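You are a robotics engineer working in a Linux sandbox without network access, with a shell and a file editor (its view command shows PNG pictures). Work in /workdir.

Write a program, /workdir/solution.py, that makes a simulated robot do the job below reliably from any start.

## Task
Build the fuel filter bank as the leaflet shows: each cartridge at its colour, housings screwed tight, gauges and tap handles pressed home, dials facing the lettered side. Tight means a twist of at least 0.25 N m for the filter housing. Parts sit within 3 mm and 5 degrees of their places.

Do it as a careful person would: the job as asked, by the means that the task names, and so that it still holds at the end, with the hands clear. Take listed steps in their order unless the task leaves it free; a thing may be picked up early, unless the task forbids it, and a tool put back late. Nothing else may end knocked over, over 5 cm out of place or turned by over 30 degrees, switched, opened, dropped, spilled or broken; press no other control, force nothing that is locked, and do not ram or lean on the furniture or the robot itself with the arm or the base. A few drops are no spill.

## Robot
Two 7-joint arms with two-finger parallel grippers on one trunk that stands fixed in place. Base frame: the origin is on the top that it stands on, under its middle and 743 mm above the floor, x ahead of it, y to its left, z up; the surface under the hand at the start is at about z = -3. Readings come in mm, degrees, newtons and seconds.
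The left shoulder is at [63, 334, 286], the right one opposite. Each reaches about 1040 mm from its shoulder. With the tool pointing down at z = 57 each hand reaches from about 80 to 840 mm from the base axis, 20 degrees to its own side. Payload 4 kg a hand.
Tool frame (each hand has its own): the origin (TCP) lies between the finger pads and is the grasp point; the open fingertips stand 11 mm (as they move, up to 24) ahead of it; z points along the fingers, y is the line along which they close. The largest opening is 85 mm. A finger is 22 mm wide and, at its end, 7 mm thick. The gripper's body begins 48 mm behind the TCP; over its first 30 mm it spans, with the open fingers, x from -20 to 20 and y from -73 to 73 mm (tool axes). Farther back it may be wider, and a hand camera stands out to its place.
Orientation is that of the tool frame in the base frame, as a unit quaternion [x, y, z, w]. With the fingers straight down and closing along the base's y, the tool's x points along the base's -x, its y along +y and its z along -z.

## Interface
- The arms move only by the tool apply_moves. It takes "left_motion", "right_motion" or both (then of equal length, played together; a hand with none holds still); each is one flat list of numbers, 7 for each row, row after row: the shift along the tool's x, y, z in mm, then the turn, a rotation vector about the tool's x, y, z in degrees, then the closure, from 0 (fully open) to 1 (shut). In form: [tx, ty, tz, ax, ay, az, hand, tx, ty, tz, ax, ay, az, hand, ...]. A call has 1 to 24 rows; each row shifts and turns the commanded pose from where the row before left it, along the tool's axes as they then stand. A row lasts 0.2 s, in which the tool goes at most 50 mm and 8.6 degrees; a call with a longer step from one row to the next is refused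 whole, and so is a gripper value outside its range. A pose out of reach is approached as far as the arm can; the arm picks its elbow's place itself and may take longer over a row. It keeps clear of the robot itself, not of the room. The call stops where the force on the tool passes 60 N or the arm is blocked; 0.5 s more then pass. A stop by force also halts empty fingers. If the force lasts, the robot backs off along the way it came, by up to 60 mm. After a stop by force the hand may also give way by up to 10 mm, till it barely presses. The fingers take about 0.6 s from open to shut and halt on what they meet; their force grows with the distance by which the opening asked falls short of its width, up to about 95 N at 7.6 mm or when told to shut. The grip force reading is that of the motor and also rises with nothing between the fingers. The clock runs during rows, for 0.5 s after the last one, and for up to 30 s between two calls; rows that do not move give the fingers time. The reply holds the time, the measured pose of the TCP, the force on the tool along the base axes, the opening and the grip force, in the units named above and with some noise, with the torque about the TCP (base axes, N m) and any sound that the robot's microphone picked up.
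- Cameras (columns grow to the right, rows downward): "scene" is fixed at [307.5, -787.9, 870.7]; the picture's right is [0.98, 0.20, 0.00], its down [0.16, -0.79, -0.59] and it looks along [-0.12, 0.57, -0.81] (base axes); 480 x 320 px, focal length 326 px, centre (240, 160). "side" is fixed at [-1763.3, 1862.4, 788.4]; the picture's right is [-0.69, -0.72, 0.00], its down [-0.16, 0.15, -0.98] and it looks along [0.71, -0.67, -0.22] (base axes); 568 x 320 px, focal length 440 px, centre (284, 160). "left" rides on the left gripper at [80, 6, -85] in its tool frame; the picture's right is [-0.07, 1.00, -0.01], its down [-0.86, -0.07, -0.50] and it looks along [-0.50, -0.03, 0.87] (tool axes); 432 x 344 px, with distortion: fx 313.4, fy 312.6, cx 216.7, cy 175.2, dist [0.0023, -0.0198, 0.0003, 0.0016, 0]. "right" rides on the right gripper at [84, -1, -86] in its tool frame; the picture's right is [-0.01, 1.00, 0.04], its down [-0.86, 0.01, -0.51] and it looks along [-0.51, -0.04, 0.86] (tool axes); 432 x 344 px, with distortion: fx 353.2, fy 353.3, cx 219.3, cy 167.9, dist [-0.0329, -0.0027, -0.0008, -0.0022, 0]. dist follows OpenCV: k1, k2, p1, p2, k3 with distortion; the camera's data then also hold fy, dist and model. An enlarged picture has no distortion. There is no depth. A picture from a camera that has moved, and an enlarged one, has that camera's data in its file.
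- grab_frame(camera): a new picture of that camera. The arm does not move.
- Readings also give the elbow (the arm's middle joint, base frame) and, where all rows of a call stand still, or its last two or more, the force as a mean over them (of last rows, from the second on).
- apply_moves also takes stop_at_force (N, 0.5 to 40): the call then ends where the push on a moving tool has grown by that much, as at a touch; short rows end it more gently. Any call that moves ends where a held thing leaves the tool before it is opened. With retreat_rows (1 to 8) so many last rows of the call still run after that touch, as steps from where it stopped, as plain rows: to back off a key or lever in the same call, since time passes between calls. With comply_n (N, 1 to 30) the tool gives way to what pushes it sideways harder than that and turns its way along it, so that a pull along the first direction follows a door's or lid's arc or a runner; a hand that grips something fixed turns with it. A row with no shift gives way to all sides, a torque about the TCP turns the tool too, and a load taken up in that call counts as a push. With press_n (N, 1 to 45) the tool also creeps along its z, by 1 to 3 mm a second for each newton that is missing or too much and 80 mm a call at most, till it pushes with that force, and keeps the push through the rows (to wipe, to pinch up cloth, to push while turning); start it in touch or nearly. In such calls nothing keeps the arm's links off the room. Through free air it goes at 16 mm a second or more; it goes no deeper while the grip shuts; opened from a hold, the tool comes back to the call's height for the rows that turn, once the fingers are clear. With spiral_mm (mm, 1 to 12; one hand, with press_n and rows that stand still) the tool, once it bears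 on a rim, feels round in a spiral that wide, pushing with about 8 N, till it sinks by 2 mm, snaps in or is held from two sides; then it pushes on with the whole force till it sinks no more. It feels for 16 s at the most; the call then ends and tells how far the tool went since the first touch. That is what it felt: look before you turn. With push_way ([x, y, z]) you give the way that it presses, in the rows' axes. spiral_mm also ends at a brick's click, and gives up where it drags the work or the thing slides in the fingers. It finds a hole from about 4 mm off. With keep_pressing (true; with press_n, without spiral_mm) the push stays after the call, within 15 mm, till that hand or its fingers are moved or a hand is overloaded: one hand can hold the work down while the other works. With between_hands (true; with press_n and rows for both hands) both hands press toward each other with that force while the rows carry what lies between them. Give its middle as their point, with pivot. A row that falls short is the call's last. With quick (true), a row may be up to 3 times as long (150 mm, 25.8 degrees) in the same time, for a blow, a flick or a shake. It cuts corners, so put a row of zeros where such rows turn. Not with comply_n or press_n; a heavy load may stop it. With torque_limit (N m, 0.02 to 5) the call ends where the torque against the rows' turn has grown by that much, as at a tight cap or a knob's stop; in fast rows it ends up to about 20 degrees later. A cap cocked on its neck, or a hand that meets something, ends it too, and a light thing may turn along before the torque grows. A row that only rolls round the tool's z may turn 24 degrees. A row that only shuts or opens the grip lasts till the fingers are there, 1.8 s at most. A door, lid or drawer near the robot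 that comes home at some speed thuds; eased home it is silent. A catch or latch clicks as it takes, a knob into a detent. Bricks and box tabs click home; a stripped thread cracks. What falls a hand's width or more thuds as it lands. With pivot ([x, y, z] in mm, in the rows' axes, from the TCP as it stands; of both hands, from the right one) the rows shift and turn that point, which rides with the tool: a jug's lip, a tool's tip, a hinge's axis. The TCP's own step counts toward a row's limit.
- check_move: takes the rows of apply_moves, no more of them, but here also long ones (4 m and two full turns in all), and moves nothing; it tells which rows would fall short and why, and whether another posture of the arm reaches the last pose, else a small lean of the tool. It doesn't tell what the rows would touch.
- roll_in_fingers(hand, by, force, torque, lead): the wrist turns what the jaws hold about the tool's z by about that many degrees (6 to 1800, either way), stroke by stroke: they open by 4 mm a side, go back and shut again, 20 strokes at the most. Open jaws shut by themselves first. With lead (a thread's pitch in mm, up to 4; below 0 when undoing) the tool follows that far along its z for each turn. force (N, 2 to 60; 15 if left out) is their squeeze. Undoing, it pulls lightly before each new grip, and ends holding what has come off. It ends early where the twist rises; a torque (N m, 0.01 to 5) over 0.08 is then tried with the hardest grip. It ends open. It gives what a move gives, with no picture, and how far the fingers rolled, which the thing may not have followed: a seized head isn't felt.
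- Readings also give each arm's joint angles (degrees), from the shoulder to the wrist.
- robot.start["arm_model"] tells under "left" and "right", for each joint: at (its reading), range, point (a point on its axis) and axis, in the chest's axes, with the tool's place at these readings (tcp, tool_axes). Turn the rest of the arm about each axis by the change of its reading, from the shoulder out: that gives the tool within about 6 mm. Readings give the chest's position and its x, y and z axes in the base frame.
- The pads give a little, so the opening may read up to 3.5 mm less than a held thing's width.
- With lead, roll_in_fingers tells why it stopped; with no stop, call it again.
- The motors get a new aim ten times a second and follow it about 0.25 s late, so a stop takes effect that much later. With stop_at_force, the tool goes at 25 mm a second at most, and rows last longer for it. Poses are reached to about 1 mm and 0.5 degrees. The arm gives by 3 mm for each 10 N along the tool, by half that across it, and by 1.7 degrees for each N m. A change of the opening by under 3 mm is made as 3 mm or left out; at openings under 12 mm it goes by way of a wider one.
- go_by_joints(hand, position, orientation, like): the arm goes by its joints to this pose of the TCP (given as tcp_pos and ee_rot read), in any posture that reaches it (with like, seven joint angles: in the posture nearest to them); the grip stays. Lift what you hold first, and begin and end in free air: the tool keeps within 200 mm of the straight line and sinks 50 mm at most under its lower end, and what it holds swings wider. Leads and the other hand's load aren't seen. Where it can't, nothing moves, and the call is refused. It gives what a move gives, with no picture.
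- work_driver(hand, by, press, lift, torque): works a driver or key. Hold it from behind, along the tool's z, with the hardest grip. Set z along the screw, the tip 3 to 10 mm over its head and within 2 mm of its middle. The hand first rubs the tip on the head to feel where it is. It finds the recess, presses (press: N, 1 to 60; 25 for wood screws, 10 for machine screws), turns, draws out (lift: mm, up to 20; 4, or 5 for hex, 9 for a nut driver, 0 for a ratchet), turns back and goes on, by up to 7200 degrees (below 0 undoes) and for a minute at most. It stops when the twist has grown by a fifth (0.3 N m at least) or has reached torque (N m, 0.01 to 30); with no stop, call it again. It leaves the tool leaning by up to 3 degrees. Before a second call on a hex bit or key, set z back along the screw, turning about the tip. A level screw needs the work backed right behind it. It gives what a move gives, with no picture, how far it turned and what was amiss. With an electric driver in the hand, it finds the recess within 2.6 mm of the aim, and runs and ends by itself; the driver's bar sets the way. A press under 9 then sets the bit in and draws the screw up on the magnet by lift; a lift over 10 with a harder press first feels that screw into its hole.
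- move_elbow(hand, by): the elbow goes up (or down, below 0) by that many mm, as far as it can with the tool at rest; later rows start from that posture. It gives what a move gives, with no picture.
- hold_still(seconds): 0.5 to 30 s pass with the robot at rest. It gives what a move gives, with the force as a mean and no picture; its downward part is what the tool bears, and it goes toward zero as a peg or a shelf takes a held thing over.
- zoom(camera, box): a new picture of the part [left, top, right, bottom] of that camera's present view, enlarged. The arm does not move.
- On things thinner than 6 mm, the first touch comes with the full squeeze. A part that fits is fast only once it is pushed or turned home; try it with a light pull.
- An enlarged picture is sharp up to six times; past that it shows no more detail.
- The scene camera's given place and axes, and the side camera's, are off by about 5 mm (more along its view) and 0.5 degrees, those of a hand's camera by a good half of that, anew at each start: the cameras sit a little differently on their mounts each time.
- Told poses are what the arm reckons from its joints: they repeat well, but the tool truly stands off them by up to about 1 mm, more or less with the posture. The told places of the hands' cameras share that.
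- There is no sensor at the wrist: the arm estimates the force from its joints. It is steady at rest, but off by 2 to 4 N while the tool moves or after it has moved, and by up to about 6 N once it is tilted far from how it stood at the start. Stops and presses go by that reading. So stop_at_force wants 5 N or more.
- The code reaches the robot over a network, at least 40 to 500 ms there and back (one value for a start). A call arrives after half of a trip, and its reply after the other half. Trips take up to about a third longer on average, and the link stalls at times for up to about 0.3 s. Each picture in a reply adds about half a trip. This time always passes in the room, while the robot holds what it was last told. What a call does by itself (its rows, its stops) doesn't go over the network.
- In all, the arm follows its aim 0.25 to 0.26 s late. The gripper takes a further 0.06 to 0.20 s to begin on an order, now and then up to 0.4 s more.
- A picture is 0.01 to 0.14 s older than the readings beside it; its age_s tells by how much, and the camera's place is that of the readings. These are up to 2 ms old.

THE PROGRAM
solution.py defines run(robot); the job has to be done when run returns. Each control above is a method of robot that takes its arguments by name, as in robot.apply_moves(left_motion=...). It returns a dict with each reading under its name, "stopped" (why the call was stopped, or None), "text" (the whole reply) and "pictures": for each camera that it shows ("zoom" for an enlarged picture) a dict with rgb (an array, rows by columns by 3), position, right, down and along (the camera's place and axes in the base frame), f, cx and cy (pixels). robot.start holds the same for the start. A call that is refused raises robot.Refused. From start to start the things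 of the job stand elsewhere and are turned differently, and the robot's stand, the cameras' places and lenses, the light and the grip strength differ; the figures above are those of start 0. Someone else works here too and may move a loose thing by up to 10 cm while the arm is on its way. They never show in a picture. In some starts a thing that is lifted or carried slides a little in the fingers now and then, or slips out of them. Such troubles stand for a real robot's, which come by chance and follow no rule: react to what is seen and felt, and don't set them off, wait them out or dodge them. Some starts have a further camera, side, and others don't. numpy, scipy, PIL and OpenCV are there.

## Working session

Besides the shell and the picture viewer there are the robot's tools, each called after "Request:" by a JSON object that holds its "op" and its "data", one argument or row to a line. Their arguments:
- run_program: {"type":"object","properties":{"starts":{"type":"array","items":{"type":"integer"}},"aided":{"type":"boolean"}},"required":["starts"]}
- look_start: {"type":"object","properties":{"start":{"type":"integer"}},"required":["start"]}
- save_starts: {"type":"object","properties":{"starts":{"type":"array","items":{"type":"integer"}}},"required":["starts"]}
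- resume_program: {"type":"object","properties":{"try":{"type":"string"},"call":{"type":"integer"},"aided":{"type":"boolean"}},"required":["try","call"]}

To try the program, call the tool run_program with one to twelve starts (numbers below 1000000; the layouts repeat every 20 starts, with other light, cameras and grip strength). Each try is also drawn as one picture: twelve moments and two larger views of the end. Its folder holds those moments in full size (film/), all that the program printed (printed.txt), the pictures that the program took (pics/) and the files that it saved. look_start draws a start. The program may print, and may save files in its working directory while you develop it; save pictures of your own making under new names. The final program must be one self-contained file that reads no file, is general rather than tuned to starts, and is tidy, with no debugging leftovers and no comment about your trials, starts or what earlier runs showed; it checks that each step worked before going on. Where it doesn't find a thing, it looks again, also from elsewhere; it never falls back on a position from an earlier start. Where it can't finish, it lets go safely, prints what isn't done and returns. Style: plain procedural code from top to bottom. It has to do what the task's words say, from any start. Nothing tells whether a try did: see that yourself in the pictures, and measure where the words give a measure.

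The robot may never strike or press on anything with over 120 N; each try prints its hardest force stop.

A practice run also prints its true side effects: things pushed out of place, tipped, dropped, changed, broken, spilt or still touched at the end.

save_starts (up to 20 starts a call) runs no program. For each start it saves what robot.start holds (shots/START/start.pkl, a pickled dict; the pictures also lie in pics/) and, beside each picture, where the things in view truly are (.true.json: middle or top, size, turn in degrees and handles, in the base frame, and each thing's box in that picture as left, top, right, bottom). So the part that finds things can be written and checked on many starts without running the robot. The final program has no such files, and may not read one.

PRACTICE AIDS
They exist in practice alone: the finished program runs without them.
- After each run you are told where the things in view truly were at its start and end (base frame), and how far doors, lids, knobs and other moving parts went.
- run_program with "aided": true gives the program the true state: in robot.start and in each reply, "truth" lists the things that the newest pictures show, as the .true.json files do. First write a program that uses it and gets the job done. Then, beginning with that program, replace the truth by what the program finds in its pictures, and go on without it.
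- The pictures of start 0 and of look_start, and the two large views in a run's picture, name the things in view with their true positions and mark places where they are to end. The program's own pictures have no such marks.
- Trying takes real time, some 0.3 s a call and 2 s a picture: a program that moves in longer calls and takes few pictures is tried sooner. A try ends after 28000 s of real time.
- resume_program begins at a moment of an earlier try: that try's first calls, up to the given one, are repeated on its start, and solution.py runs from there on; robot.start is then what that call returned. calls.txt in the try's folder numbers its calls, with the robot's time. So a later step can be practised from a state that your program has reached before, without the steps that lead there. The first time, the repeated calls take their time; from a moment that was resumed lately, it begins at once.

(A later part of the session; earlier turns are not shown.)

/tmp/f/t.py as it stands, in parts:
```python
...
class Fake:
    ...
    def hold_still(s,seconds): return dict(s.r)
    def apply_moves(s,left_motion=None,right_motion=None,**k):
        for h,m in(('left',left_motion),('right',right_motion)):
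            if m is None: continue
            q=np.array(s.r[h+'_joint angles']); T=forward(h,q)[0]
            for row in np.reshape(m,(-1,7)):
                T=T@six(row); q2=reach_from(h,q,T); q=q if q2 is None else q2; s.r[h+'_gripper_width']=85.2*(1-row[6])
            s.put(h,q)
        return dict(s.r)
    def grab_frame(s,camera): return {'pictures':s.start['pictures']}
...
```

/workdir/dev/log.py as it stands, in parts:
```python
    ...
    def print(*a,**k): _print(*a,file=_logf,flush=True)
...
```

View /workdir/v/m.png

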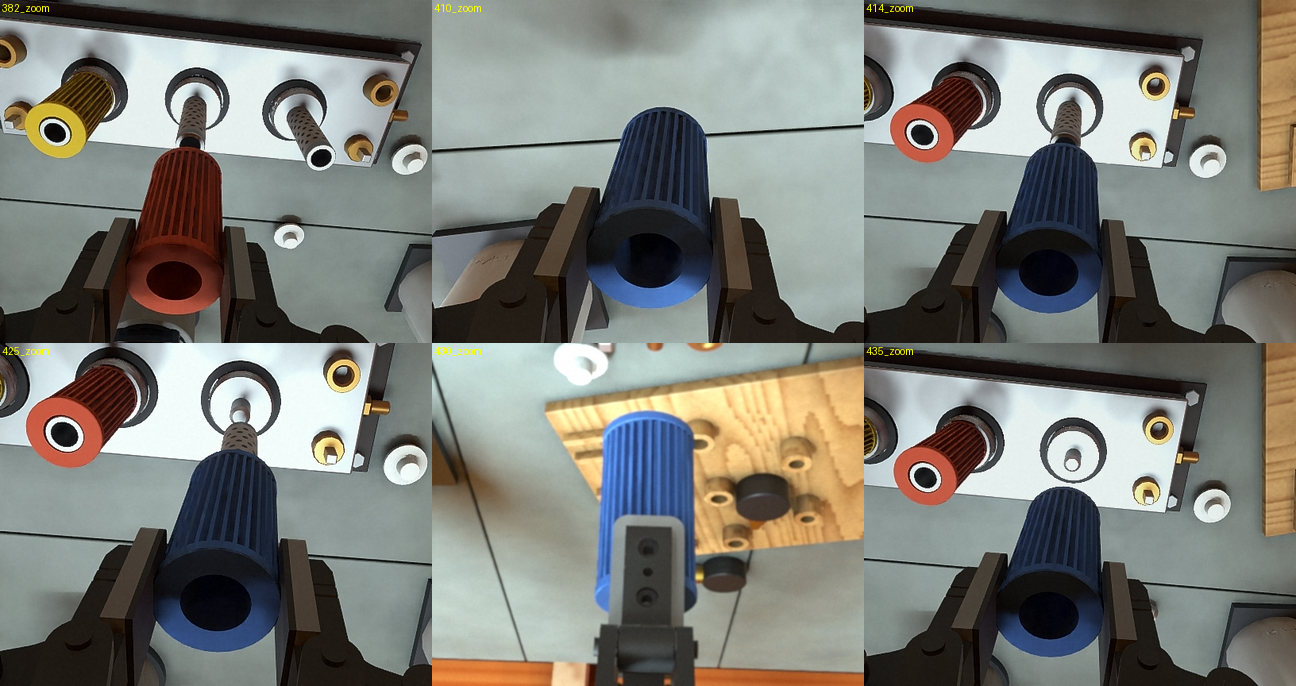

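```bash
cd /workdir && cat src/p3_move.py
```

```text
# ---------------------------------------------------------------- the arms' geometry

UPPER_ARM, FOREARM, WRIST_TO_TCP, LINK_RADIUS = 420.8, 314.3, 309.6, 50.0
JOINT_MARGINS = np.array([8, 6, 8, 2.5, 8, 5, 6])

# Joints 2 to 6 of an arm that is drawn in.
TUCKED, UPRIGHT = (-20.0, 0, 105, 0, 90), (0.0, 0, 92, 0, 88)


def forward(hand, angles):
    """The tool's pose, and a point and the direction of each joint's axis."""
    model = W["robot"].start["arm_model"][hand]
    pose, points, axes = shift(*W["robot"].start["chest position"]), [], []
    for point, axis, angle in zip(np.array(model["point"]), np.array(model["axis"]), angles - np.array(model["at"])):
        points.append(apply(pose, point))
        axes.append(pose[:3, :3] @ axis)
        step = turn(*axis * angle)
        step[:3, 3] = point - step[:3, :3] @ point
        pose = pose @ step
    return pose @ frame(model["tcp"], model["tool_axes"][2], model["tool_axes"][0]), np.array(points), np.array(axes)


def within_limits(hand, angles, share=1.0):
    low, high = np.array(W["robot"].start["arm_model"][hand]["range"]).T
    return bool(np.all((angles > low + share * JOINT_MARGINS) & (angles < high - share * JOINT_MARGINS)))


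def reach_from(hand, angles, pose):
    """The joint angles that the arm comes to when it goes from these to the pose, or None."""
    for _ in range(25):
        now, points, axes = forward(hand, angles)
        miss = np.r_[pose[:3, 3] - now[:3, 3], 300 * np.radians(turn_of(pose @ inv(now)))]
        if norm(miss) < 0.3:
            return angles if within_limits(hand, angles) else None
        slope = np.vstack([np.cross(axes, now[:3, 3] - points).T, 300 * axes.T])
        change = np.degrees(slope.T @ np.linalg.solve(slope @ slope.T + 25 * np.eye(6), miss))
        angles = angles + change * min(1, 12 / np.abs(change).max())
    return None


def rough_postures(hand, pose):
    """Joint angles that about reach the pose with the elbow up, the easiest first."""
    span = pose[:3, 3] - WRIST_TO_TCP * pose[:3, 2] - SHOULDERS[hand]
    if not 240 < norm(span) < UPPER_ARM + FOREARM - 12:
        return []
    side = 1 if hand == "left" else -1
    out = (UPPER_ARM ** 2 - FOREARM ** 2 + span @ span) / (2 * norm(span))
    found = []
    for swivel, lean, flip in itertools.product(range(-60, 61, 12), (1, -1), (1, -1)):
        elbow = apply(frame((0, 0, 0), span, UP) @ turn(z=swivel), (np.sqrt(UPPER_ARM ** 2 - out ** 2), 0, out))
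        angles, axes = [], np.eye(4)
        for limb, sign in ((unit(elbow), lean), (unit(span - elbow), 1), (pose[:3, 2], flip)):
            local = limb @ axes[:3, :3]
            angles += [heading(sign * local), sign * np.degrees(np.arccos(np.clip(local[2], -1, 1)))]
            axes = axes @ turn(z=angles[-2]) @ turn(y=angles[-1])
        angles = np.array(angles + [heading(-pose[:3, 0] @ axes[:3, :3])]) * (-side, 1, side, 1, side, 1, side)
        if within_limits(hand, angles, 0.0):
            cramped = max(0, 25 - abs(angles[5])) + 12 * (flip < 0) + max(0, abs(angles[6]) - 150)
            found.append((abs(swivel) + 0.3 * (abs(angles[2]) + abs(angles[4])) + 2 * cramped, angles))
    return [angles for _, angles in sorted(found, key=lambda item: item[0])]


def link_points(hand, angles):
    """Points along the middle of the upper arm and the forearm."""
    points = forward(hand, angles)[1]
    return np.vstack([np.linspace(points[1], points[3], 9)[3:], np.linspace(points[3], points[5], 7)[1:]])


def link(a, b):
    return rod(LINK_RADIUS, -45, norm(b - a) + 45, frame(a, b - a, (0.6, 0.8, 0.01)))


def arm_shape(hand, angles):
    """The upper arm, the forearm, the hand and what it holds."""
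    pose, points, _ = forward(hand, angles)
    links = [link(points[1], points[3]), link(points[3], points[5])]
    return links + placed(hand_shape(opening(hand)) + load_shape(hand), pose)


def load_shape(hand):
    part = W["held"][hand]
    return shape_of(part, part["in_hand"]) if part else []


def arm_clearance(hand, angles, tool_points, solids, limit):
    """How far the arm, with these points riding on its tool, stays from the solids and the bench."""
    points = apply(forward(hand, angles)[0], tool_points)
    return min(clearance(points, solids, limit), points[:, 2].min() - W["bench"],
               clearance(link_points(hand, angles), solids, limit + LINK_RADIUS) - LINK_RADIUS)


def folds_onto_itself(hand, angles, gap=12):
    pose, points, _ = forward(hand, angles)
    return clearance(apply(pose, hand_skin(60)), [link(points[1], points[3])], gap) < gap


def posture_for(hand, poses, solids=()):
    """Joint angles for the first pose from which straight moves reach all the others, or None."""
    solids = STAND + W["fixtures"] + list(solids)
    for angles in rough_postures(hand, poses[0])[:6]:
        chain = []
        for pose in poses:
            angles = reach_from(hand, angles, pose)
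            if angles is None or clearance(link_points(hand, angles), solids, 99) < LINK_RADIUS + 25:
                break
            if folds_onto_itself(hand, angles, 20):
                break
            chain.append(angles)
        else:
            return chain[0]
    return None


# ---------------------------------------------------------------- moving

STILL = np.zeros(6)


class Setback(Exception):
    """A step did not work out."""


class Refusal(Setback):
    """The robot would not do a call."""


def require(condition, trouble):
    if not condition:
        raise Setback(trouble)


def call(control, **arguments):
    try:
        reply = getattr(W["robot"], control)(**arguments)
    except W["robot"].Refused as refusal:
        raise Refusal(str(refusal)) from None
    W["now"] = {**W["now"], **reply}
    W["snapped"] = W["snapped"] or "snap" in reply["text"]
    return reply


def tool(hand):
    pose = shift(*W["now"][hand + "_tcp_pos"])
    pose[:3, :3] = Rotation.from_quat(W["now"][hand + "_ee_rot"]).as_matrix()
    return pose


def joints(hand):
    return np.array(W["now"][hand + "_joint angles"], float)


def opening(hand):
    return W["now"][hand + "_gripper_width"]


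def is_holding(hand):
    """Whether something keeps the fingers wider than they were told to be."""
    return opening(hand) > FULL_OPENING * (1 - W["closure"][hand]) + 0.7


def play(hand, steps, **options):
    """Plays rows of shift and turn with the grip as it was last set."""
    rows = [float(value) for step in steps for value in (*step, W["closure"][hand])]
    return call("apply_moves", **{hand + "_motion": rows}, **options)


def set_opening(hand, width):
    closure = float(np.clip(1 - width / FULL_OPENING, 0, 1))
    if abs(closure - W["closure"][hand]) > 0.01:
        W["closure"][hand] = closure
        play(hand, [STILL])


def glide(hand, pose, pace=30.0, spin=7.0, **options):
    """Moves the tool straight, by at most pace mm and spin degrees a row. Tells why it was stopped, if it was."""
    start = W["aim"][hand]
    count = int(max(norm(pose[:3, 3] - start[:3, 3]) / pace, norm(turn_of(inv(start) @ pose)) / spin)) + 1
    way = [blend(start, pose, share) for share in np.linspace(0, 1, count + 1)]
    steps = [np.r_[(inv(a) @ b)[:3, 3], turn_of(inv(a) @ b)] for a, b in zip(way, way[1:])]
    for first in range(0, count, 24):
        stopped = play(hand, steps[first:first + 24], **options)["stopped"]
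        if stopped:
            break
    W["aim"][hand] = tool(hand) if stopped else pose
    return stopped


def glide_freely(hand, pose, pace=30.0, within=2.0):
    """Moves the tool through free air, and makes up for what it falls short."""
    for _ in range(3):
        stopped = glide(hand, pose, pace)
        require(not stopped, f"the {hand} arm was stopped ({stopped})")
        if within < 2:
            pause()
        miss = inv(pose) @ tool(hand)
        if max(norm(miss[:3, 3]), norm(turn_of(miss))) < within:
            return
        require(norm(W["now"][hand + "_ft_force"]) < 14, f"the {hand} hand touches something")
        W["aim"][hand] = blend(pose, tool(hand), 1 if norm(miss[:3, 3]) > 2 else 0.7)
    require(norm(miss[:3, 3]) < 3, f"the {hand} hand did not get there")


def settle(hand, pose):
    glide_freely(hand, pose, 15, within=0.6)


def feel_to(hand, pose, pace=5.0):
    """Moves the tool slowly, till it is there or touches something. Tells whether it touched."""
    return bool(glide(hand, pose, pace, stop_at_force=8))


def sunk(hand, depth):
    """The arm's aim, set so far below the height at which the tool stands."""
    return shift(z=tool(hand)[2, 3] - depth - W["aim"][hand][2, 3]) @ W["aim"][hand]


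def press(hand, newtons, **options):
    """Pushes straight down. The arm's aim then lies below the tool by as much as the arm gives."""
    if newtons > 35:
        press(hand, newtons - 20)
    reply = play(hand, [STILL] * 6, press_n=newtons, push_way=(-tool(hand)[2, :3]).tolist(), **options)
    W["aim"][hand] = tool(hand) if reply["stopped"] else sunk(hand, 0.4 * newtons)


def joint_steps(start, goal):
    return np.linspace(start, goal, 2 + int(np.abs(goal - start) @ (11, 11, 8, 9, 6, 6, 2) / 22))


def find_route(hand, goal, other_at=None):
    """Joint angles to pass through, so that the arm gets to the goal clear of everything; or None."""
    start = joints(hand)
    solids = obstacles() + arm_shape(OTHER[hand], joints(OTHER[hand]) if other_at is None else other_at)
    points = np.vstack([hand_skin(round(opening(hand)))] + [skin([solid]) for solid in load_shape(hand)])
    gaps = [arm_clearance(hand, end, points, solids, 32) for end in (start, goal)]
    if gaps[1] < 1:
        return None
    room = min(gaps) - 0.2 * abs(min(gaps)) - 0.5
    sides = []
    for end in (start, goal):
        pose = forward(hand, end)[0]
        near = [reach_from(hand, end, away) for away in (pose @ shift(z=-90), shift(z=130) @ pose)]
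        tucked = np.r_[np.clip(end[0] - end[2], -160, 160), TUCKED, end[6]]
        sides.append([angles for angles in near if angles is not None] + [tucked])
    stops = [start] + sides[0] + sides[1][::-1] + [goal]

    @functools.cache
    def is_free(a, b, gap):
        return all(arm_clearance(hand, angles, points, solids, 32) > gap and not folds_onto_itself(hand, angles)
                   for angles in joint_steps(stops[a], stops[b])[1:-1])

    routes = [(0, *between, len(stops) - 1) for count in range(len(stops) - 1)
              for between in itertools.combinations(range(1, len(stops) - 1), count)]
    routes.sort(key=lambda route: sum(norm(stops[a] - stops[b]) + 15 for a, b in zip(route, route[1:])))
    for gap, route in itertools.product((room, min(room, 12)), routes):
        if all(is_free(a, b, gap) for a, b in zip(route, route[1:])):
            return [stops[i] for i in route[1:]]
    return None


def go_leg(hand, goal, halvings=3):
    """Goes to these joint angles. A leg that the robot declines is halved, and a short one is made by rows."""
    pose = forward(hand, goal)[0]
    try:
        stopped = call("go_by_joints", hand=hand, position=pose[:3, 3].tolist(), like=goal.tolist(),
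                       orientation=Rotation.from_matrix(pose[:3, :3]).as_quat().tolist())["stopped"]
        W["aim"][hand] = tool(hand) if stopped else pose
    except Refusal:
        if halvings:
            go_leg(hand, (joints(hand) + goal) / 2, halvings - 1)
            return go_leg(hand, goal, halvings - 1)
        stopped = glide(hand, pose)
        if apart(tool(hand), pose) > 5:
            raise
    require(not stopped, f"the {hand} arm was stopped ({stopped})")


def swing(hand, goal):
    """Goes straight in joint space, in legs that are short enough to keep the tool near a straight line."""
    way = np.array([forward(hand, angles)[0][:3, 3] for angles in np.linspace(joints(hand), goal, 9)])
    bulge = max(norm(way - np.linspace(way[0], way[-1], 9)).max(), 4 * (way[[0, -1], 2].min() - way[:, 2].min()))
    for angles in np.linspace(joints(hand), goal, 2 + int(np.sqrt(bulge / 120)))[1:]:
        go_leg(hand, angles)


def follow(hand, route):
    """Takes the arm along a route. Tells whether there was one and the robot agreed to it."""
    try:
        for angles in route or ():
            swing(hand, angles)
    except Refusal:
        return False
    return bool(route)


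def parkings(hand, firsts=(-50, -90, -10, -130, 30)):
    return [np.r_[first, bends, joints(hand)[6]] for bends in (TUCKED, UPRIGHT) for first in firsts]


def make_room(hand, postures, wanted=80):
    """Tucks the other arm away if it is nearer than wanted to any of these postures of this one."""
    other = OTHER[hand]
    solids = [solid for angles in postures for solid in arm_shape(hand, angles)]

    def gap(angles):
        return arm_clearance(other, angles, hand_skin(round(opening(other))), solids, wanted)

    if not W["held"][other] and gap(joints(other)) < wanted:
        for goal in sorted(parkings(other), key=gap, reverse=True):
            if gap(goal) < gap(joints(other)) + 5 or follow(other, find_route(other, goal)):
                return


def travel(hand, goal, then=()):
    """Takes the arm to these joint angles, with room for the straight moves that follow. Tells whether it could."""
    ahead = [goal] + [angles for pose in then if (angles := reach_from(hand, goal, pose)) is not None]
    make_room(hand, ahead + list(np.linspace(joints(hand), goal, 6)[1:-1]))
    other, route = OTHER[hand], find_route(hand, goal)
    for parked in () if route or W["held"][other] else parkings(other):
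        if find_route(hand, goal, parked) and follow(other, find_route(other, parked)):
            return follow(hand, find_route(hand, goal, parked))
    return follow(hand, route)


# ---------------------------------------------------------------- looking

def tool_in_camera(hand):
    return inv(W["lens_error"][hand]) @ np.mean(W["mounts"][hand], axis=0)


def look(hand, points=None, margin=8.0):
    """A view from a hand's camera: all it sees, or enlarged round some points."""
    if points is None:
        picture = call("grab_frame", camera=hand)["pictures"][hand]
    else:
        lens = W["robot"].start["pictures"][hand]
        size = np.array(np.shape(lens["rgb"])[1::-1])
        local = apply(tool_in_camera(hand) @ inv(tool(hand)), points)
        uv = pixels({"centre": np.array([lens["cx"], lens["cy"]]), "f": lens["f"]}, local)
        half = np.ptp(uv, axis=0) / 2 + margin * lens["f"] / max(local[:, 2].min(), 50)
        half = size * np.clip((half / size).max(), 1 / 12, 1 / 2)
        middle = np.clip((uv.min(0) + uv.max(0)) / 2, half, size - half)
        box = [int(round(edge)) for edge in (*(middle - half), *(middle + half))]
        picture = call("zoom", camera=hand, box=box)["pictures"]["zoom"]
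    view = make_view(hand, picture)
    W["mounts"][hand].append(inv(view["told"]) @ tool(hand))
    view["fingers"] = hand_shape(opening(hand))[6:]
    view["arms"] = arm_shape(hand, joints(hand))[:1] + arm_shape(OTHER[hand], joints(OTHER[hand]))[:18]
    return view


def screens_in(view, solids=()):
    """The robot's own parts and some further solids, in the frame of the view's camera."""
    eye = inv(eye_of(view))
    screens = placed(view["fingers"], tool_in_camera(view["hand"]))
    for solid in placed(view["arms"] + list(solids), eye):
        centre, radius = solid["pose"][:3, 3], norm(solid["half"])
        if centre[2] < 2 * radius or in_picture(view, pixels(view, centre), -1.5 * radius * view["f"] / centre[2]):
            screens.append(solid)
    return screens


def pause():
    call("hold_still", seconds=0.5)


def aim_camera(hand, target, away, leans=(0, 15, 30), spins=range(0, 360, 30), bearings=range(0, 360, 45)):
    """Points a hand's camera at the target from about so far away. Tells whether it could."""
    options = []
    for lean in leans:
        for bearing, spin in itertools.product(bearings if lean else (0,), spins):
            line = (turn(z=bearing) @ turn(y=lean))[:3, 2]
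            pose = frame(target + away * line, -line, turn(z=spin)[:3, 0]) @ tool_in_camera(hand)
            options.append((2 * abs(lean - leans[0]) + slant(pose) + 0.3 * norm(turn_of(inv(tool(hand)) @ pose)), pose))
    busy = arm_shape(OTHER[hand], joints(OTHER[hand])) if W["held"][OTHER[hand]] else []
    solids = obstacles() + busy
    for _, pose in sorted(options, key=lambda option: option[0]):
        eye = (pose @ inv(tool_in_camera(hand)))[:3, 3]
        if slant(pose) > 62 or clearance(apply(pose, hand_skin(85)), solids, 30) < 30:
            continue
        angles = posture_for(hand, [pose], busy)
        if angles is None or any(hides(s, target[None], eye, 15)[0] for s in STAND + arm_shape(hand, angles)[:1]):
            continue
        if not travel(hand, angles):
            break
        set_opening(hand, FULL_OPENING)
        pause()
        return True
    return False


def slant(pose):
    """How far the tool is from pointing straight down."""
    return np.degrees(np.arccos(np.clip(-pose[2, 2], -1, 1)))
```

```bash
cd /workdir && grep -h "lowered cartridge\|pushed cartridge" runs/0{26,27,28,29,30,33}_*/log.txt 2>/dev/null | awk '{$1="";print}' | tr -d '[]' | awk '{print $1,$(NF-2),$(NF-1),$NF}' | sort -k4 -n | tail -12; grep -h "lowered cartridge" runs/*/log.txt | wc -l; echo; for k in tube plug housing handle gauge; do echo $k; grep -h "pushed $k" runs/0{26,30,33}_*/log.txt | tr -d '[]' | awk '{print $NF}' | sort -n | tail -8 | tr '\n' ' '; echo; done; cat dev/log.py; cat dev/e7.py; cat dev/env.py
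```

```text
pushed 0.7 -0.6 0.7
lowered -0. 0.2 0.8
lowered -0.1 0.1 0.8
lowered -0.3 0. 0.8
lowered 0.5 1.1 0.8
lowered 0.7 -0.6 0.8
pushed -0. 0. 0.8
pushed -0.1 -0.1 0.8
pushed 0.1 0.1 0.8
pushed 0.6 0.7 0.8
lowered -0.3 0.4 0.9
pushed -0.3 0.4 0.9
141

tube
0.2 0.2 0.2 0.3 0.3 0.4 0.4 0.4 
plug
0.3 0.4 0.5 0.6 0.6 0.9 1. 1.7 
housing
7.5 7.5 7.6 7.6 7.7 7.8 7.8 8.7 
handle
1.3 1.3 1.5 1.7 1.8 1.8 2.1 2.4 
gauge
1.4 1.4 1.4 1.5 1.7 1.8 1.9 2.3 
# ---- dev logging
if not globals().get('FAKE'):
    _logf=open('log.txt','w'); _print=print
    def print(*a,**k): _print(*a,file=_logf,flush=True)
_call=call; W['n']=0
def call(control,**a):
    t=time.time()
    try: r=_call(control,**a)
    except Exception as e:
        print('   REFUSED',control,e,np.round(a.get('like',0)),np.round(a.get('position',0))); raise
    W['n']+=1
    if control not in('zoom','grab_frame','check_move'):
        h=a.get('hand') or ('left' if 'left_motion' in a else 'right' if 'right_motion' in a else W.get('lasth','left')); W['lasth']=h
        ex=' | '.join(l for l in r['text'].split('\n') if not l.startswith(('t:','left_','right_','chest','left joints','right joints')))
        o={k:v for k,v in a.items() if k not in('left_motion','right_motion','hand','position','orientation','like')}
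        print(f"   #{W['n']} t{r['t']} {control[:5]} {h[0]} {o or ''} p{r[h+'_tcp_pos']} F{r[h+'_ft_force']} M{r[h+'_ft_torque']} w{r[h+'_gripper_width']} g{r[h+'_grasp_force']}",('STOP '+r['stopped']) if r['stopped'] else '',ex,flush=True)
    return r
_look=look
def look(hand,*a,**k):
    v=_look(hand,*a,**k); v['n']=W['n']
    os.makedirs('views',exist_ok=True)
    pickle.dump({**{k:x for k,x in v.items() if k!='slopes'},'tool':tool(hand),'opening':opening(hand)},open(f"views/{W['n']:04d}.pkl",'wb'))
    return v
def note(what,terms,values,shares):
    print('  FIT',what,np.round(values,2),np.round(shares,2))
    os.makedirs('fits',exist_ok=True); W['nf']=W.get('nf',0)+1
    s,v,wh,sc=terms[-1]
    Image.fromarray(draw(v,[(s,wh(values),sc)],1,f"{W['n']} {what} {shares[-1]:.2f}")).save(f"fits/{W['n']:04d}_{W['nf']%1000:03d}_{what.replace(' ','')}.png")
def note_part(what,part,v,pose,share):
    os.makedirs('fits',exist_ok=True)
    pickle.dump((part,pose),open(f"views/{v['n']:04d}.part",'wb'))
    Image.fromarray(draw(v,[(W['shapes'][part['kind']],inv(eye_of(v))@pose,screens_in(v,beside(part)))],1,f"     {what} {share:.2f}")).save(f"fits/{W['n']:04d}_{what.replace(' ','')}.png")
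def checkpoint(name):
    pickle.dump({**{k:v for k,v in W.items() if k not in('robot','now')},'now0':{k:v for k,v in W['now'].items() if k!='pictures'}},open(f'ck_{name}.pkl','wb')); print('CHECKPOINT',name,'call',W['n'])
def truth(kind=''):
    r=call('grab_frame',camera='scene')
    for t in r.get('truth',[]):
        if kind in t['name']: print('  TRUE',t['name'],t['centre'],apply(inv(W['bank']),t['centre']),t['yaw'],t['tilt'],t['foot_top_z'])
def log(*a): print('  LOG',*a)
_fill=fill; _run=run
def fill(seat):
    W['k']=W.get('k',-1)+1; print('SEAT',W['k'],sort_of(seat),'wall',round(time.time()-T0)); checkpoint(str(W['k'])); return _fill(seat)
def run(robot):
    global T0; T0=time.time()
    if os.path.exists('/workdir/dev/resume.txt') and robot.start['t']>1:
        d,k=open('/workdir/dev/resume.txt').read().split()
        W.update(L(f'/workdir/runs/{d}/ck_{k}.pkl')); st=L(f'/workdir/runs/{d}/start.pkl'); pickle.dump(st,open('start.pkl','wb'))
        W.update(robot=robot,now={**st,**robot.start},k=int(k)-1); robot.start=st
        seats=list_seats()[int(k):]
        while seats and fill(seats[0]): seats.pop(0)
        stand_clear(); print('LEFT',len(seats))
    else:
        pickle.dump({k:v for k,v in robot.start.items()},open('start.pkl','wb')); _run(robot)
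    _print(''.join(l for l in open('log.txt') if l.startswith(('Setback','Not','The','No ','Look','LEFT'))), 'wall',round(time.time()-T0),'MB',__import__('resource').getrusage(0).ru_maxrss//1024)
import glob
for f in sorted(glob.glob('/workdir/src/p*.py'))+['/workdir/dev/dbg.py']: exec(compile(open(f).read(),f,'exec'))
def note(*a): pass
note_part=note
def loadview(f):
    v=L(f); tone = cv2.GaussianBlur(20 * np.sqrt(v['rgb'].astype(np.float32) + 10), (0, 0), 0.9)
    v['slopes']=[cv2.Sobel(tone, cv2.CV_32F, *d) / 8 for d in ((1, 0), (0, 1))]; v['size']=np.array(v['rgb'].shape[1::-1]); return v
class Rb: pass
def loadrun(r):
    d=glob.glob(f'/workdir/runs/{r}')[0]; robot=Rb(); robot.start=L(d+'/start.pkl'); W.clear()
    W.update(robot=robot,now=robot.start,bench=-3.,held={h:None for h in HANDS},closure={h:0. for h in HANDS},lens_error={h:np.eye(4) for h in HANDS},shapes=SHAPES,scale=1.,parts=[],fixtures=[])
    V=[loadview(f) for f in sorted(glob.glob(d+'/views/*.pkl'))]
    W['mounts']={h:[inv(v['told'])@v['tool'] for v in V if v['hand']==h] for h in HANDS}
    return V
def log(*a): print('  LOG',*a) if os.environ.get('V') else None
def loadck(r,k):
    d=f'/workdir/runs/{r}'; robot=Rb(); robot.start=L(d+'/start.pkl'); W.clear(); W.update(L(f'{d}/ck_{k}.pkl')); W.update(robot=robot,now={**robot.start,**W.get('now0',{})})
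    if 'floors' in W:
        W['bank_tops']=W['floors'][:2]; W['fixtures']=[s for s in W['fixtures'] if not any(s is t for t in W['tray'])]
```

```bash
cd /workdir && cat src/p5_plan.py src/p4c_survey.py
```

```text
# ---------------------------------------------------------------- choosing how to hold a part

# How each kind is held while it is fitted: the height of the grip on the part, the width there, and how far
# the fingertips reach below that height.
TOP_HOLDS = {"tube": (54.5, 17.0, 11), "cartridge": (55.5, 32.7, 10), "plug": (20.3, 14.0, 4.2),
             "housing": (85.0, 47.5, 11), "handle": (17.0, 15.0, 8), "gauge": (44.0, 17.8, 9)}

# The turns about its axis that make no difference to a fitted part.
SEAT_TURNS = {"handle": (0, 180), "gauge": (0,)}
ANY_TURN = tuple(range(0, 360, 15))

# Holds for handing a part over or moving it, the best first: height, width, how far the fingertips must pass the
# part's axis, turns about that axis, angles between the hand and that axis, and turns of the hold about the part's y.
ACROSS, FROM_ABOVE, FROM_BELOW = (90, 105, 75, 120, 60, 135), (0, 15, 30), (180, 165, 150)
ALONG_X, ALONG_Y, SQUARE, END_TO_END = (90, 270), (0, 180), (0,), (90,)
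SIDE_HOLDS = {
    "ring": [],
    "tube": [(20, 17.0, 1.5, ANY_TURN, ACROSS, SQUARE), (32.7, 65.5, 3, ALONG_X, ACROSS, END_TO_END)],
    "cartridge": [(20, 32.7, 3, ANY_TURN, ACROSS, SQUARE), (32.7, 65.5, 5, ALONG_X, ACROSS, END_TO_END)],
    "plug": [(10, 30.6, 2, ANY_TURN, ACROSS, SQUARE), (5, 11.6, 1, ANY_TURN, FROM_BELOW, SQUARE)],
    "housing": [(42, 47.0, 5, ANY_TURN, ACROSS, SQUARE), (22, 47.0, 5, ANY_TURN, ACROSS, SQUARE),
                (13, 47.5, 5, ANY_TURN, FROM_BELOW, SQUARE)],
    "handle": [(17, 42.4, -1, ALONG_X, ACROSS + FROM_BELOW + FROM_ABOVE, SQUARE), (1, 15.0, -2, ALONG_X, (90,), SQUARE),
               (12.5, 25.1, 2, ALONG_X, ACROSS, END_TO_END), (5, 15.0, 2, ALONG_Y, FROM_BELOW, SQUARE)],
    "gauge": [(41.7, 38.9, -3, ALONG_X, ACROSS, (0, 12, -12, 24, -24, 36, -36)),
              (10.5, 15.8, 1.5, ANY_TURN, (90,), SQUARE), (30.6, 61.1, 2, ALONG_X, ACROSS, END_TO_END)],
}

APPROACH, LIFT, WAITING = 60.0, 100.0, 35.0


def make_hold(point, width, spin, tilt, depth, slack):
    """A hold: the tool's pose in the part's frame, the width held, and the opening with which the hand comes."""
    width *= W["scale"]
    pose = turn(z=spin) @ shift(*point) @ turn(y=180 + tilt) @ shift(z=depth - tip_reach(width))
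    return {"pose": pose, "width": width, "open": min(width + slack, FULL_OPENING), "tilt": tilt, "spin": spin}


def depth_for(drop, tilt):
    """How far leaning fingers go past a point when their rounded corners end so far below it."""
    return (drop - 4.6 - 6.3 * abs(np.sin(np.radians(tilt)))) / np.cos(np.radians(tilt)) + 4.6


def on_corner(tilt, width):
    """The pose of a hand that has its fingertips at the origin; if it leans, their lower corners."""
    return turn(y=180 + tilt) @ shift(10.9 * np.sign(tilt), 0, -tip_reach(width))


def ring_holds(slack):
    """Pinches of a ring's wall by the corners of leaning fingers: a finger's whole width would wedge in the ring."""
    width, radius = 5 * W["scale"], 22 * W["scale"]
    return [{"pose": turn(z=spin) @ shift(1.5, side * radius, 0.4) @ on_corner(tilt, width), "width": width,
             "open": width + slack, "tilt": tilt, "spin": spin, "top": True}
            for tilt, spin, side in itertools.product((32, 40, 47), ANY_TURN, (-1, 1))]


def top_holds(kind, slack):
    """Holds with which a part can be fitted. Leaning fingers take a low part with their lower corners."""
    if kind == "ring":
        return ring_holds(slack)
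    height, width, drop = TOP_HOLDS[kind]
    holds, spins = [], (0, 180) if kind in SEAT_TURNS else ANY_TURN
    for tilt, spin in itertools.product((0, 6, -6, 12, -12, 24, -24, 36, -36), spins):
        point = (-0.24 * tilt if drop < 5 else 0, 0, height * W["scale"])
        holds.append(dict(make_hold(point, width, spin, tilt, depth_for(drop * W["scale"], tilt), slack), top=True))
    return holds


def side_holds(kind, slack, pose):
    """Side holds of a part that lies in this pose: as deep as the floor under it allows, and shallower."""
    lowest = corners_of(placed(W["shapes"][kind], pose))[:, 2].min()
    holds = []
    for rank, (height, width, least, spins, tilts, rolls) in enumerate(SIDE_HOLDS[kind]):
        for spin, tilt, side, rolled in itertools.product(spins, tilts, (1, -1), rolls):
            hold = make_hold((0, 0, 0), width, spin, side * tilt, 0, slack)
            grip = shift(z=height * W["scale"]) @ turn(y=rolled) @ hold["pose"]
            if slant(pose @ grip) < 50:
                grip = grip @ shift(5 * (pose @ grip)[2, 0])
                tips = min(apply(pose @ grip, hand_skin(round(hold[gap])))[:, 2].min() for gap in ("width", "open"))
                deepest = min((tips - lowest - 2.2) / -(pose @ grip)[2, 2], 5 if tilt > 140 and kind == "plug" else 13)
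                holds += [dict(hold, pose=grip @ shift(z=depth), top=False, rank=rank + abs(rolled) / 30 + step)
                          for step, depth in enumerate(np.arange(deepest, least, -3))]
    return holds


def pushing_holds(kind, width):
    """Ways to set the fingertips on a part's top; leaning fingers do it with their lower corners."""
    return [{"pose": shift(2 * np.sign(tilt), 0, height_of(kind)) @ on_corner(tilt, width), "width": width,
             "open": width, "tilt": tilt, "turns": (0, 180) if kind in SEAT_TURNS else ANY_TURN}
            for tilt in (0, 6, -6, 12, -12, 18, -18)]


def hand_clearance(pose, hold, solids, limit=9.0):
    """The room round a hand that comes to this pose, shuts on the hold and rises."""
    wide, shut = hand_skin(round(hold["open"])), hand_skin(round(hold["width"]))
    for points in ([apply(pose, shut)] + [apply(pose @ shift(z=-back), wide) for back in (0, 20, 40, APPROACH)]
                   + [apply(shift(z=up) @ pose, shut) for up in (30, 65, LIFT)]):
        limit = clearance(points, solids, limit)
        if limit < 0:
            break
    return limit


def seat_plan(hand, part, hold):
    """The cheapest way for this hand to fit the part with this hold, or None."""
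    kind, seat = part["kind"], part["seat"]
    solids = obstacles(but=part)
    points = hand_skin(round(min(hold["open"], hold["width"] + 12)))
    options = []
    for spin in hold.get("turns") or SEAT_TURNS.get(kind, ANY_TURN):
        pose = shift(z=seat["let_go"]) @ seat["pose"] @ turn(z=spin) @ hold["pose"]
        outward = pose[:3, 3] - WRIST_TO_TCP * pose[:3, 2] - SHOULDERS[hand]
        twist = abs((heading(pose[:3, 0]) - heading(outward) + 180) % 360 - 180)
        along_bank = abs(pose[:3, 0] @ W["bank"][:3, 0]) if kind not in SEAT_TURNS else 0
        unwanted = abs((spin - hold.get("best_turn", spin) + 90) % 180 - 90)
        options.append((0.1 * twist + 25 * along_bank + 3 * unwanted + 0.2 * max(0, 300 - norm(outward)), spin, pose))
    for cost, spin, pose in sorted(options, key=lambda option: option[0]):
        if clearance(apply(shift(z=4) @ pose, points), solids, 2) < 1.5:
            continue
        angles = posture_for(hand, [shift(z=seat["mouths"][0] + WAITING) @ pose, pose])
        if angles is not None:
            return {"cost": cost + 2.5 * abs(hold["tilt"]), "goal": seat["pose"] @ turn(z=spin), "angles": angles}
    return None


def meeting_places(giver, part, hold, taken):
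    """Poses of the part at which the hands could meet, each from its own side; low over free bench comes first."""
    ways = {giver: hold["pose"][:3, 2], OTHER[giver]: taken["pose"][:3, 2]}
    sideways = ways["right"] - ways["left"]
    downward = ways["right"] + ways["left"] - 0.01 * hold["pose"][:3, 0]
    centred = inv(frame(taken["pose"][:3, 3], sideways, downward))
    solids, places = obstacles(but=part), []
    for x, y in itertools.product((250, 330, 410), (0, -90, 90)):
        crowding = 80 - clearance(np.array([[x, y, W["bench"] + 30]]), solids, 80)
        for z, spin, lean in itertools.product((130, 200, 280), (0, -25, 25), (0, 30)):
            pose = shift(x, y, z) @ turn(z=spin) @ turn(y=-lean) @ frame((0, 0, 0), (0, 1, 0), -UP) @ centred
            places.append((crowding + 0.4 * z + abs(spin) + lean + 0.1 * abs(y) + 0.1 * abs(x - 380), pose))
    return [pose for _, pose in sorted(places, key=lambda place: place[0])]


def handover_plan(giver, part, hold):
    """How the other hand can take the part by its top from this hold and fit it, or None."""
    taker, solids = OTHER[giver], obstacles(but=part)
    giving = placed(hand_shape(hold["width"]), hold["pose"])
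    options = []
    for taken in top_holds(part["kind"], 16):
        if abs(taken["tilt"]) <= 12 and taken["spin"] % 30 == hold["spin"] % 30 or part["kind"] in SEAT_TURNS:
            points = apply(taken["pose"], hand_skin(round(taken["open"])))
            gap = clearance(points, giving, 15)
            facing = taken["pose"][:3, 0] @ hold["pose"][:3, 2]
            if gap > 3:
                options.append((2.5 * abs(taken["tilt"]) - 3 * gap + 10 * abs(facing), taken))
    for cost, taken in sorted(options, key=lambda option: option[0])[:10]:
        fitting = seat_plan(taker, part, taken)
        if not fitting:
            continue
        for place in meeting_places(giver, part, hold, taken)[:60]:
            ways = {giver: [place @ hold["pose"] @ shift(z=-back) for back in (0, APPROACH)],
                    taker: [place @ taken["pose"] @ shift(z=-back) for back in (APPROACH, 0)]}
            points = np.vstack([apply(pose, hand_skin(60)) for poses in ways.values() for pose in poses])
            if clearance(points, solids, 30) < 30 or points[:, 2].min() < W["bench"] + 40:
                continue
            angles = {hand: posture_for(hand, poses) for hand, poses in ways.items()}
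            if all(a is not None for a in angles.values()):
                return {"cost": 130 + cost + fitting["cost"], "hold": taken, "angles": angles}
    return None


def equal_poses(part):
    """The part's pose, and that with its ends swapped where they are alike; x lies level where any turn will do."""
    poses = [part["pose"]]
    if part["kind"] in ("ring", "tube", "cartridge"):
        poses.append(swapped(part))
    if part["kind"] not in SEAT_TURNS:
        poses = [frame(p[:3, 3], p[:3, 2], np.cross(UP, p[:3, 2]) + (1e-4, 0, 0)) for p in poses]
    return poses


def pick_plan(part):
    """The cheapest hand and hold with which the part can be picked up and brought to its seat, or None."""
    kind, solids, options = part["kind"], obstacles(but=part), []
    around, foot = beside(part), corners_of(shape_of(part))[:, 2].min()
    for pose, slack in itertools.product(equal_poses(part), (8,) if kind == "ring" else (16, 7)):
        for hold in top_holds(kind, slack) + side_holds(kind, slack, pose):
            lean = slant(pose @ hold["pose"])
            cost = lean + (16 - slack) + (0 if hold["top"] else 20 * hold["rank"])
            if lean < 50:
                options.append((cost + (2.5 * abs(hold["tilt"]) if hold["top"] else 85), cost, pose, hold))
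    best, onward = None, {}
    for least, cost, pose, hold in sorted(options, key=lambda option: option[0]):
        if best and least > best["cost"] - 10:
            break
        at = pose @ hold["pose"]
        gap = hand_clearance(at, hold, around)
        squeeze = 5 * (9 - gap) + 15 * sum(norm(turn_of(inv(at) @ tried)) < 20 for tried in part["tried"])
        if gap < 1 or best and least + squeeze > best["cost"] - 10:
            continue
        points = apply(at, hand_skin(round(hold["width"])))
        if points[:, 2].min() < min(W["bench"], foot) or clearance(points, solids, 1) < 0:
            continue
        for hand in HANDS:
            angles = posture_for(hand, [at @ shift(z=-APPROACH), at, shift(z=LIFT) @ at])
            if angles is None:
                continue
            total = least + squeeze
            if part["seat"]:
                key = (hand, *inv(hold["pose"])[:3, 1 if kind in SEAT_TURNS else 2:].round(2).flat)
                if key not in onward:
                    onward[key] = (seat_plan if hold["top"] else handover_plan)(hand, part, hold)
                if not onward[key]:
                    continue
                following = onward[key]["angles"] if hold["top"] else onward[key]["angles"][hand]
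                total = cost + squeeze + onward[key]["cost"] + 0.08 * np.abs(angles - following).max()
            if not best or total < best["cost"]:
                best = {"cost": total, "part": part, "hand": hand, "hold": hold, "pose": pose, "angles": angles}
    return best




# ---------------------------------------------------------------- looking the bench over

# Till the bench has been looked over, the arms stay above all that may stand on it.
UNSEEN = [block((500, 0, 60), (400, 1000, 70)), block((750, 0, 130), (250, 1000, 140))]

# For each sweep over the bench: the rows that the cameras aim at, and from how far.
SWEEPS = [((490, 330, 170), 440), ((560, 410, 260, 120), 380), ((650, 450, 290, 40), 480)]

# Bearings from which a flat thing's two faces are seen, counted from the normal of one of them.
BOTH_SIDES = np.array([0, 180, 35, -35, 145, -145])

# The way in which each label's log(red / green) and log(blue / green) differ from grey.
LABEL_HUES = {"yellow": (0.1, -1), "red": (1, 0.1), "blue": (-0.6, 0.8)}


def view_of(target, away, hands=None, points=None, margin=8.0, **angles):
    """A list with one view of the target, from the first free hand that gets there; empty if none does."""
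    for hand in hands or (HANDS if target[1] >= 0 else HANDS[::-1]):
        if not W["held"][hand] and aim_camera(hand, np.array(target, float), away, **angles):
            return [look(hand, points, margin)]
    return []


def sweep(xs, ys, away):
    return [view for y in ys for x in xs for view in view_of((x, y, W["bench"]), away)]


def look_at_pads(hand):
    return [look(hand, apply(tool(hand), corners_of([pad])), 8) for pad in pad_edges()[::2]]


def survey_fixtures(views, xs, away):
    """Finds the bank and what stands round it, and measures the cameras. Adds the views that it takes to the list."""
    views += sweep(xs, (-260, 260, 0), away)
    learn_grey(views)
    find_bank([prepare(view) for view in views])
    middle = W["bank"][1, 3]
    W["fixtures"] = UNSEEN + surroundings(middle - 820, middle + 820)
    for side in (-1, 1):
        end = side * middle + 520
        views += sweep(xs, side * np.linspace(260, end, 1 + max(0, int(np.ceil((end - 290) / 260))))[1:], away)
    pad_views = []
    for hand, spin in itertools.product(HANDS, (90, 270)):
        views += view_of(W["bank"][:3, 3], away - 90, [hand], spins=(spin - 30, spin, spin + 30))
        pad_views += look_at_pads(hand)
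    for hand in HANDS:
        calibrate_on_pads([view for view in pad_views if view["hand"] == hand])
    learn_grey(views)
    calibrate([prepare(view) for view in views], pad_views)
    find_tray(views)
    find_leaflet(views)


def confirm(part, views):
    """Corrects a loose part's pose by close views. Returns how well the last of them shows it, from 0 to 1."""
    upright = abs(part["pose"][2, 2]) > 0.995
    turning = not upright or part["kind"] in SEAT_TURNS
    flat, leaning = (3, 3, 0.7, 0.3, 0.3, 4 if turning else 0.01), (4, 4, 3, 7, 7, 5)
    trials = [(part["pose"], flat, 0)]
    if part["kind"] in ("plug", "housing"):
        trials.append((swapped(part), flat, 0.03))
    if turning:
        trials += [(nudge(part["pose"], (0, 0, 0, 0, 0, spin), middle_of(part)), flat, 0.01) for spin in (-8, 8)]
    if not upright or part["kind"] in ("ring", "plug"):
        trials += [(nudge(part["pose"], (0, 0, abs(x + y) / 5, x, y, 0), middle_of(part)), leaning, 0.08)
                   for x, y in ((0, 0), (16, 0), (-16, 0), (0, 16), (0, -16))]
    trials += [(shift(x, y) @ part["pose"], flat, 0.12) for x in (-4, 4) for y in (-4, 4)]
    results = []
    for pose, spread, handicap in trials:
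        if any(score > 0.92 - handicap for score, _ in results):
            continue
        for view in views:
            reach = int(np.clip(4 * view["f"] / norm(eye_of(view)[:3, 3] - middle_of(part)), 8, 20))
            pose, share = refine(part, [view], spread, (reach, 12) + FINE, pose)
        results.append((share - handicap, pose))
    score, pose = max(results, key=lambda result: result[0])
    log("confirm", part["kind"], np.round(middle_of(part)), [round(r[0], 2) for r in results], np.round(middle_of(dict(part, pose=pose)) - middle_of(part), 1), np.round(turn_of(pose @ inv(part["pose"]))))
    note_part("confirm", part, views[-1], pose, score)
    if score > 0.5:
        part["pose"] = pose
    return score


def unhidden(part, view):
    """The share of a part's outline that nothing hides in this view."""
    shape, pose = W["shapes"][part["kind"]], inv(eye_of(view)) @ part["pose"]
    free, whole = (len(outline(shape, pose, view, screens)[0]) for screens in (screens_in(view, beside(part)), []))
    return free / max(whole, 1)


def inspect(part):
    """Takes a close look at a part, from a second side if need be. Tells whether it is there."""
    for bearings in ((90, 135, 45, 180), (270, 225, 315, 0)):
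        views = view_of(middle_of(part), 320, points=corners_of(shape_of(part)), leans=(22, 12), bearings=bearings)
        if views and confirm(part, views) * min(1, unhidden(part, views[0]) / 0.8) > 0.55:
            return True
    return False


def find_dial(gauge):
    """Looks at one face of a gauge, and turns its pose so that the printed face is the dial: the back is plain."""
    across, lying = heading(gauge["pose"][:3, 1]), abs(gauge["pose"][2, 1]) > 0.7
    for view in view_of(middle_of(gauge), 300, points=corners_of(shape_of(gauge)),
                        leans=(22, 12) if lying else (55, 40), bearings=across + BOTH_SIDES):
        if confirm(gauge, [view]) > 0.5:
            side = np.sign((inv(gauge["pose"]) @ eye_of(view))[1, 3])
            face = [(x, 9 * side, 41.7 + z) for x in range(-15, 16) for z in range(-15, 16) if np.hypot(x, z) < 15]
            uv = project(view, apply(gauge["pose"] @ magnify(W["scale"]), face))
            contrast = np.hypot(*(sample(slope, uv[None])[0, :, 1] for slope in view["slopes"]))
            log("dial", side, np.round(np.percentile(contrast, (50, 80, 90, 95)), 1))
            if (np.percentile(contrast, 90) > 8) != (side < 0):
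                gauge["pose"] = gauge["pose"] @ turn(z=180)


def loose_parts(seat=None):
    """The parts that lie about; given a seat, those that would fit it."""
    return [part for part in W["parts"] if not part["done"] and all(part is not held for held in W["held"].values())
            and (not seat or sort_of(part) == sort_of(seat))]


def forget(part):
    W["lost_at"].append(middle_of(part))
    W["parts"] = [other for other in W["parts"] if other is not part]


def vanished(views, but=None):
    """The loose parts that are not where they were, though these views would show them."""
    gone = []
    for part in loose_parts():
        shares = [refine(part, [view], (1.5, 1.5, 0.3, 0.3, 0.3, 2), (5, 3, 2))[1]
                  for view in showing(views, shape_of(part), np.eye(4), 0.9) if unhidden(part, view) > 0.75]
        if shares:
            log("still", part["kind"], np.round(middle_of(part)), np.round(shares, 2))
        if max(shares, default=1) < 0.45 and part is not but:
            gone.append(part)
    return gone


def missing_sorts():
    return [sort for sort, count in PART_LIST.items() if sum(sort_of(part) == sort for part in W["parts"]) < count]


def take_stock(views, rare, near=None, within=1e4):
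    """Brings the list of parts up to date by these views. What is not plain in them is looked at closely."""
    views = [prepare(view, W["leaflet"]) for view in views]
    if rare:
        follow_tray(views)
    for part in vanished(views):
        forget(part)
    found = [part for sort in missing_sorts() for part in candidates(*sort, views, rare, near, within)]
    doubts = 0
    for part in sorted(found, key=lambda candidate: -candidate["score"]):
        taken = any(norm(middle_of(other) - middle_of(part)) < 12 for other in W["parts"])
        if sort_of(part) not in missing_sorts() or taken or not has_room(part):
            continue
        log("candidate", sort_of(part), np.round(middle_of(part)), round(part["score"], 2))
        if part["score"] > 0.66 or part["score"] > 0.3 and doubts < 4 and inspect(part) and has_room(part):
            W["parts"].append(part)
            if part["kind"] == "gauge":
                find_dial(part)
        else:
            doubts += 1


def search():
    """Looks for the parts that are missing: round the spot where one got lost, then all over the bench."""
    for x, y, _ in itertools.islice(W["lost_at"], 6):
        if missing_sorts():
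            spot, views = np.array([x, y, W["bench"]]), []
            for spin in (90, 270):
                views += view_of(spot, 360, spins=range(spin - 60, spin + 61, 30))
            take_stock(views, True, spot, 260)
    for xs, away in SWEEPS[1:] + SWEEPS[:1]:
        if missing_sorts():
            take_stock(sweep(xs, W["bank"][1, 3] + np.linspace(-560, 560, 6), away), rare=True)
    W["lost_at"] = []


def read_labels():
    """The colours of the labels under the three stations, from IN to OUT."""
    pose = W["bank"] @ magnify(W["scale"])
    patch = [(x, -43.5, z) for x in range(-27, 28, 3) for z in range(-24, -10, 3)]
    votes = dict.fromkeys(itertools.permutations(LABEL_HUES), 0.0)
    for lean, bearing in itertools.product((30, 18), (180, 140, 220)):
        for view in view_of(apply(pose, (0, -43.5, -17)), 380, points=corners_of(placed(BANK, pose)),
                            leans=(lean, 22), bearings=(bearing, bearing - 20, bearing + 20)):
            prepare(view, [solid for part in W["parts"] for solid in shape_of(part)])
            hues = np.moveaxis(tint_of(view)[..., :2] - W["grey"][view["hand"]], -1, 0)
            labels = [tally(view, hues, [[0], [1]], apply(pose @ station, patch)) for station in STATIONS]
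            for order in votes:
                votes[order] += sum(seen * hue @ LABEL_HUES[colour] for (hue, seen), colour in zip(labels, order))
        second, first = sorted(votes, key=votes.get)[-2:]
        log("labels", first, votes[first] - votes[second])
        if votes[first] > votes[second] + 0.6:
            return first
    raise Setback("the bank's labels cannot be read")


def survey():
    """Finds the bank, the tray, the leaflet and the parts, and reads the bank's labels."""
    for hand in HANDS:
        set_opening(hand, FULL_OPENING)
        calibrate_on_pads([look(hand)] + look_at_pads(hand))
    arms = corners_of([solid for hand in HANDS for solid in arm_shape(hand, joints(hand))])[:, 1]
    W["fixtures"] = UNSEEN + surroundings(min(-520, arms.min() - 45), max(520, arms.max() + 45))
    views = []
    for xs, away in SWEEPS:
        try:
            survey_fixtures(views, xs, away)
            break
        except Setback as trouble:
            print(f"Looking again: {trouble}.")
    else:
        raise Setback("the bank, the tray and the leaflet were not all found")
    bank, middle = placed(scaled(BANK, W["scale"]), W["bank"]), W["bank"][1, 3]
    W.update(bank_tops=bank[:2], fixtures=bank + W["leaflet"] + surroundings(middle - 820, middle + 820))
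    take_stock(views, rare=False)
    search()
    W["labels"] = read_labels()
```

```bash
cd /workdir && cp solution.py /tmp/solution_034.py && cp -r src /tmp/src_034 && cat > solution.py <<'EOF'
import numpy as np
from scipy.spatial.transform import Rotation
def run(robot):
    r=robot.start
    h='left' if r['left_gripper_width']<45 and r['left_grasp_force']>5 else 'right'
    def show(t,r):
        print(t,r['t'],r[h+'_tcp_pos'],r[h+'_ee_rot'],r[h+'_ft_force'],r[h+'_ft_torque'],r[h+'_gripper_width'],r[h+'_grasp_force'],r.get('stopped'))
    def tr():
        q=robot.grab_frame(camera='scene')
        for t in q.get('truth',[]):
            if ('tube' in t['name'] or 'fine' in t['name']) and t['centre'][1]<-100: print('  ',t['name'],t['centre'],t['tilt'],t['foot_top_z'])
        q=robot.grab_frame(camera=h)
        for t in q.get('truth',[]):
            if ('tube' in t['name'] or 'fine' in t['name']) and t['centre'][1]<-100: print('  h',t['name'],t['centre'],t['tilt'],t['foot_top_z'])
    show('start '+h,r)
    r=robot.hold_still(seconds=0.5); show('hold',r); tr()
    c=1-(r[h+'_gripper_width']+12)/85.2
    r=robot.apply_moves(**{h+'_motion':[0,0,0,0,0,0,c]}); show('open',r)
    r=robot.hold_still(seconds=1); show('hold',r); print(r['text'][-200:]); tr()
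EOF
```

```text
(no output)
```

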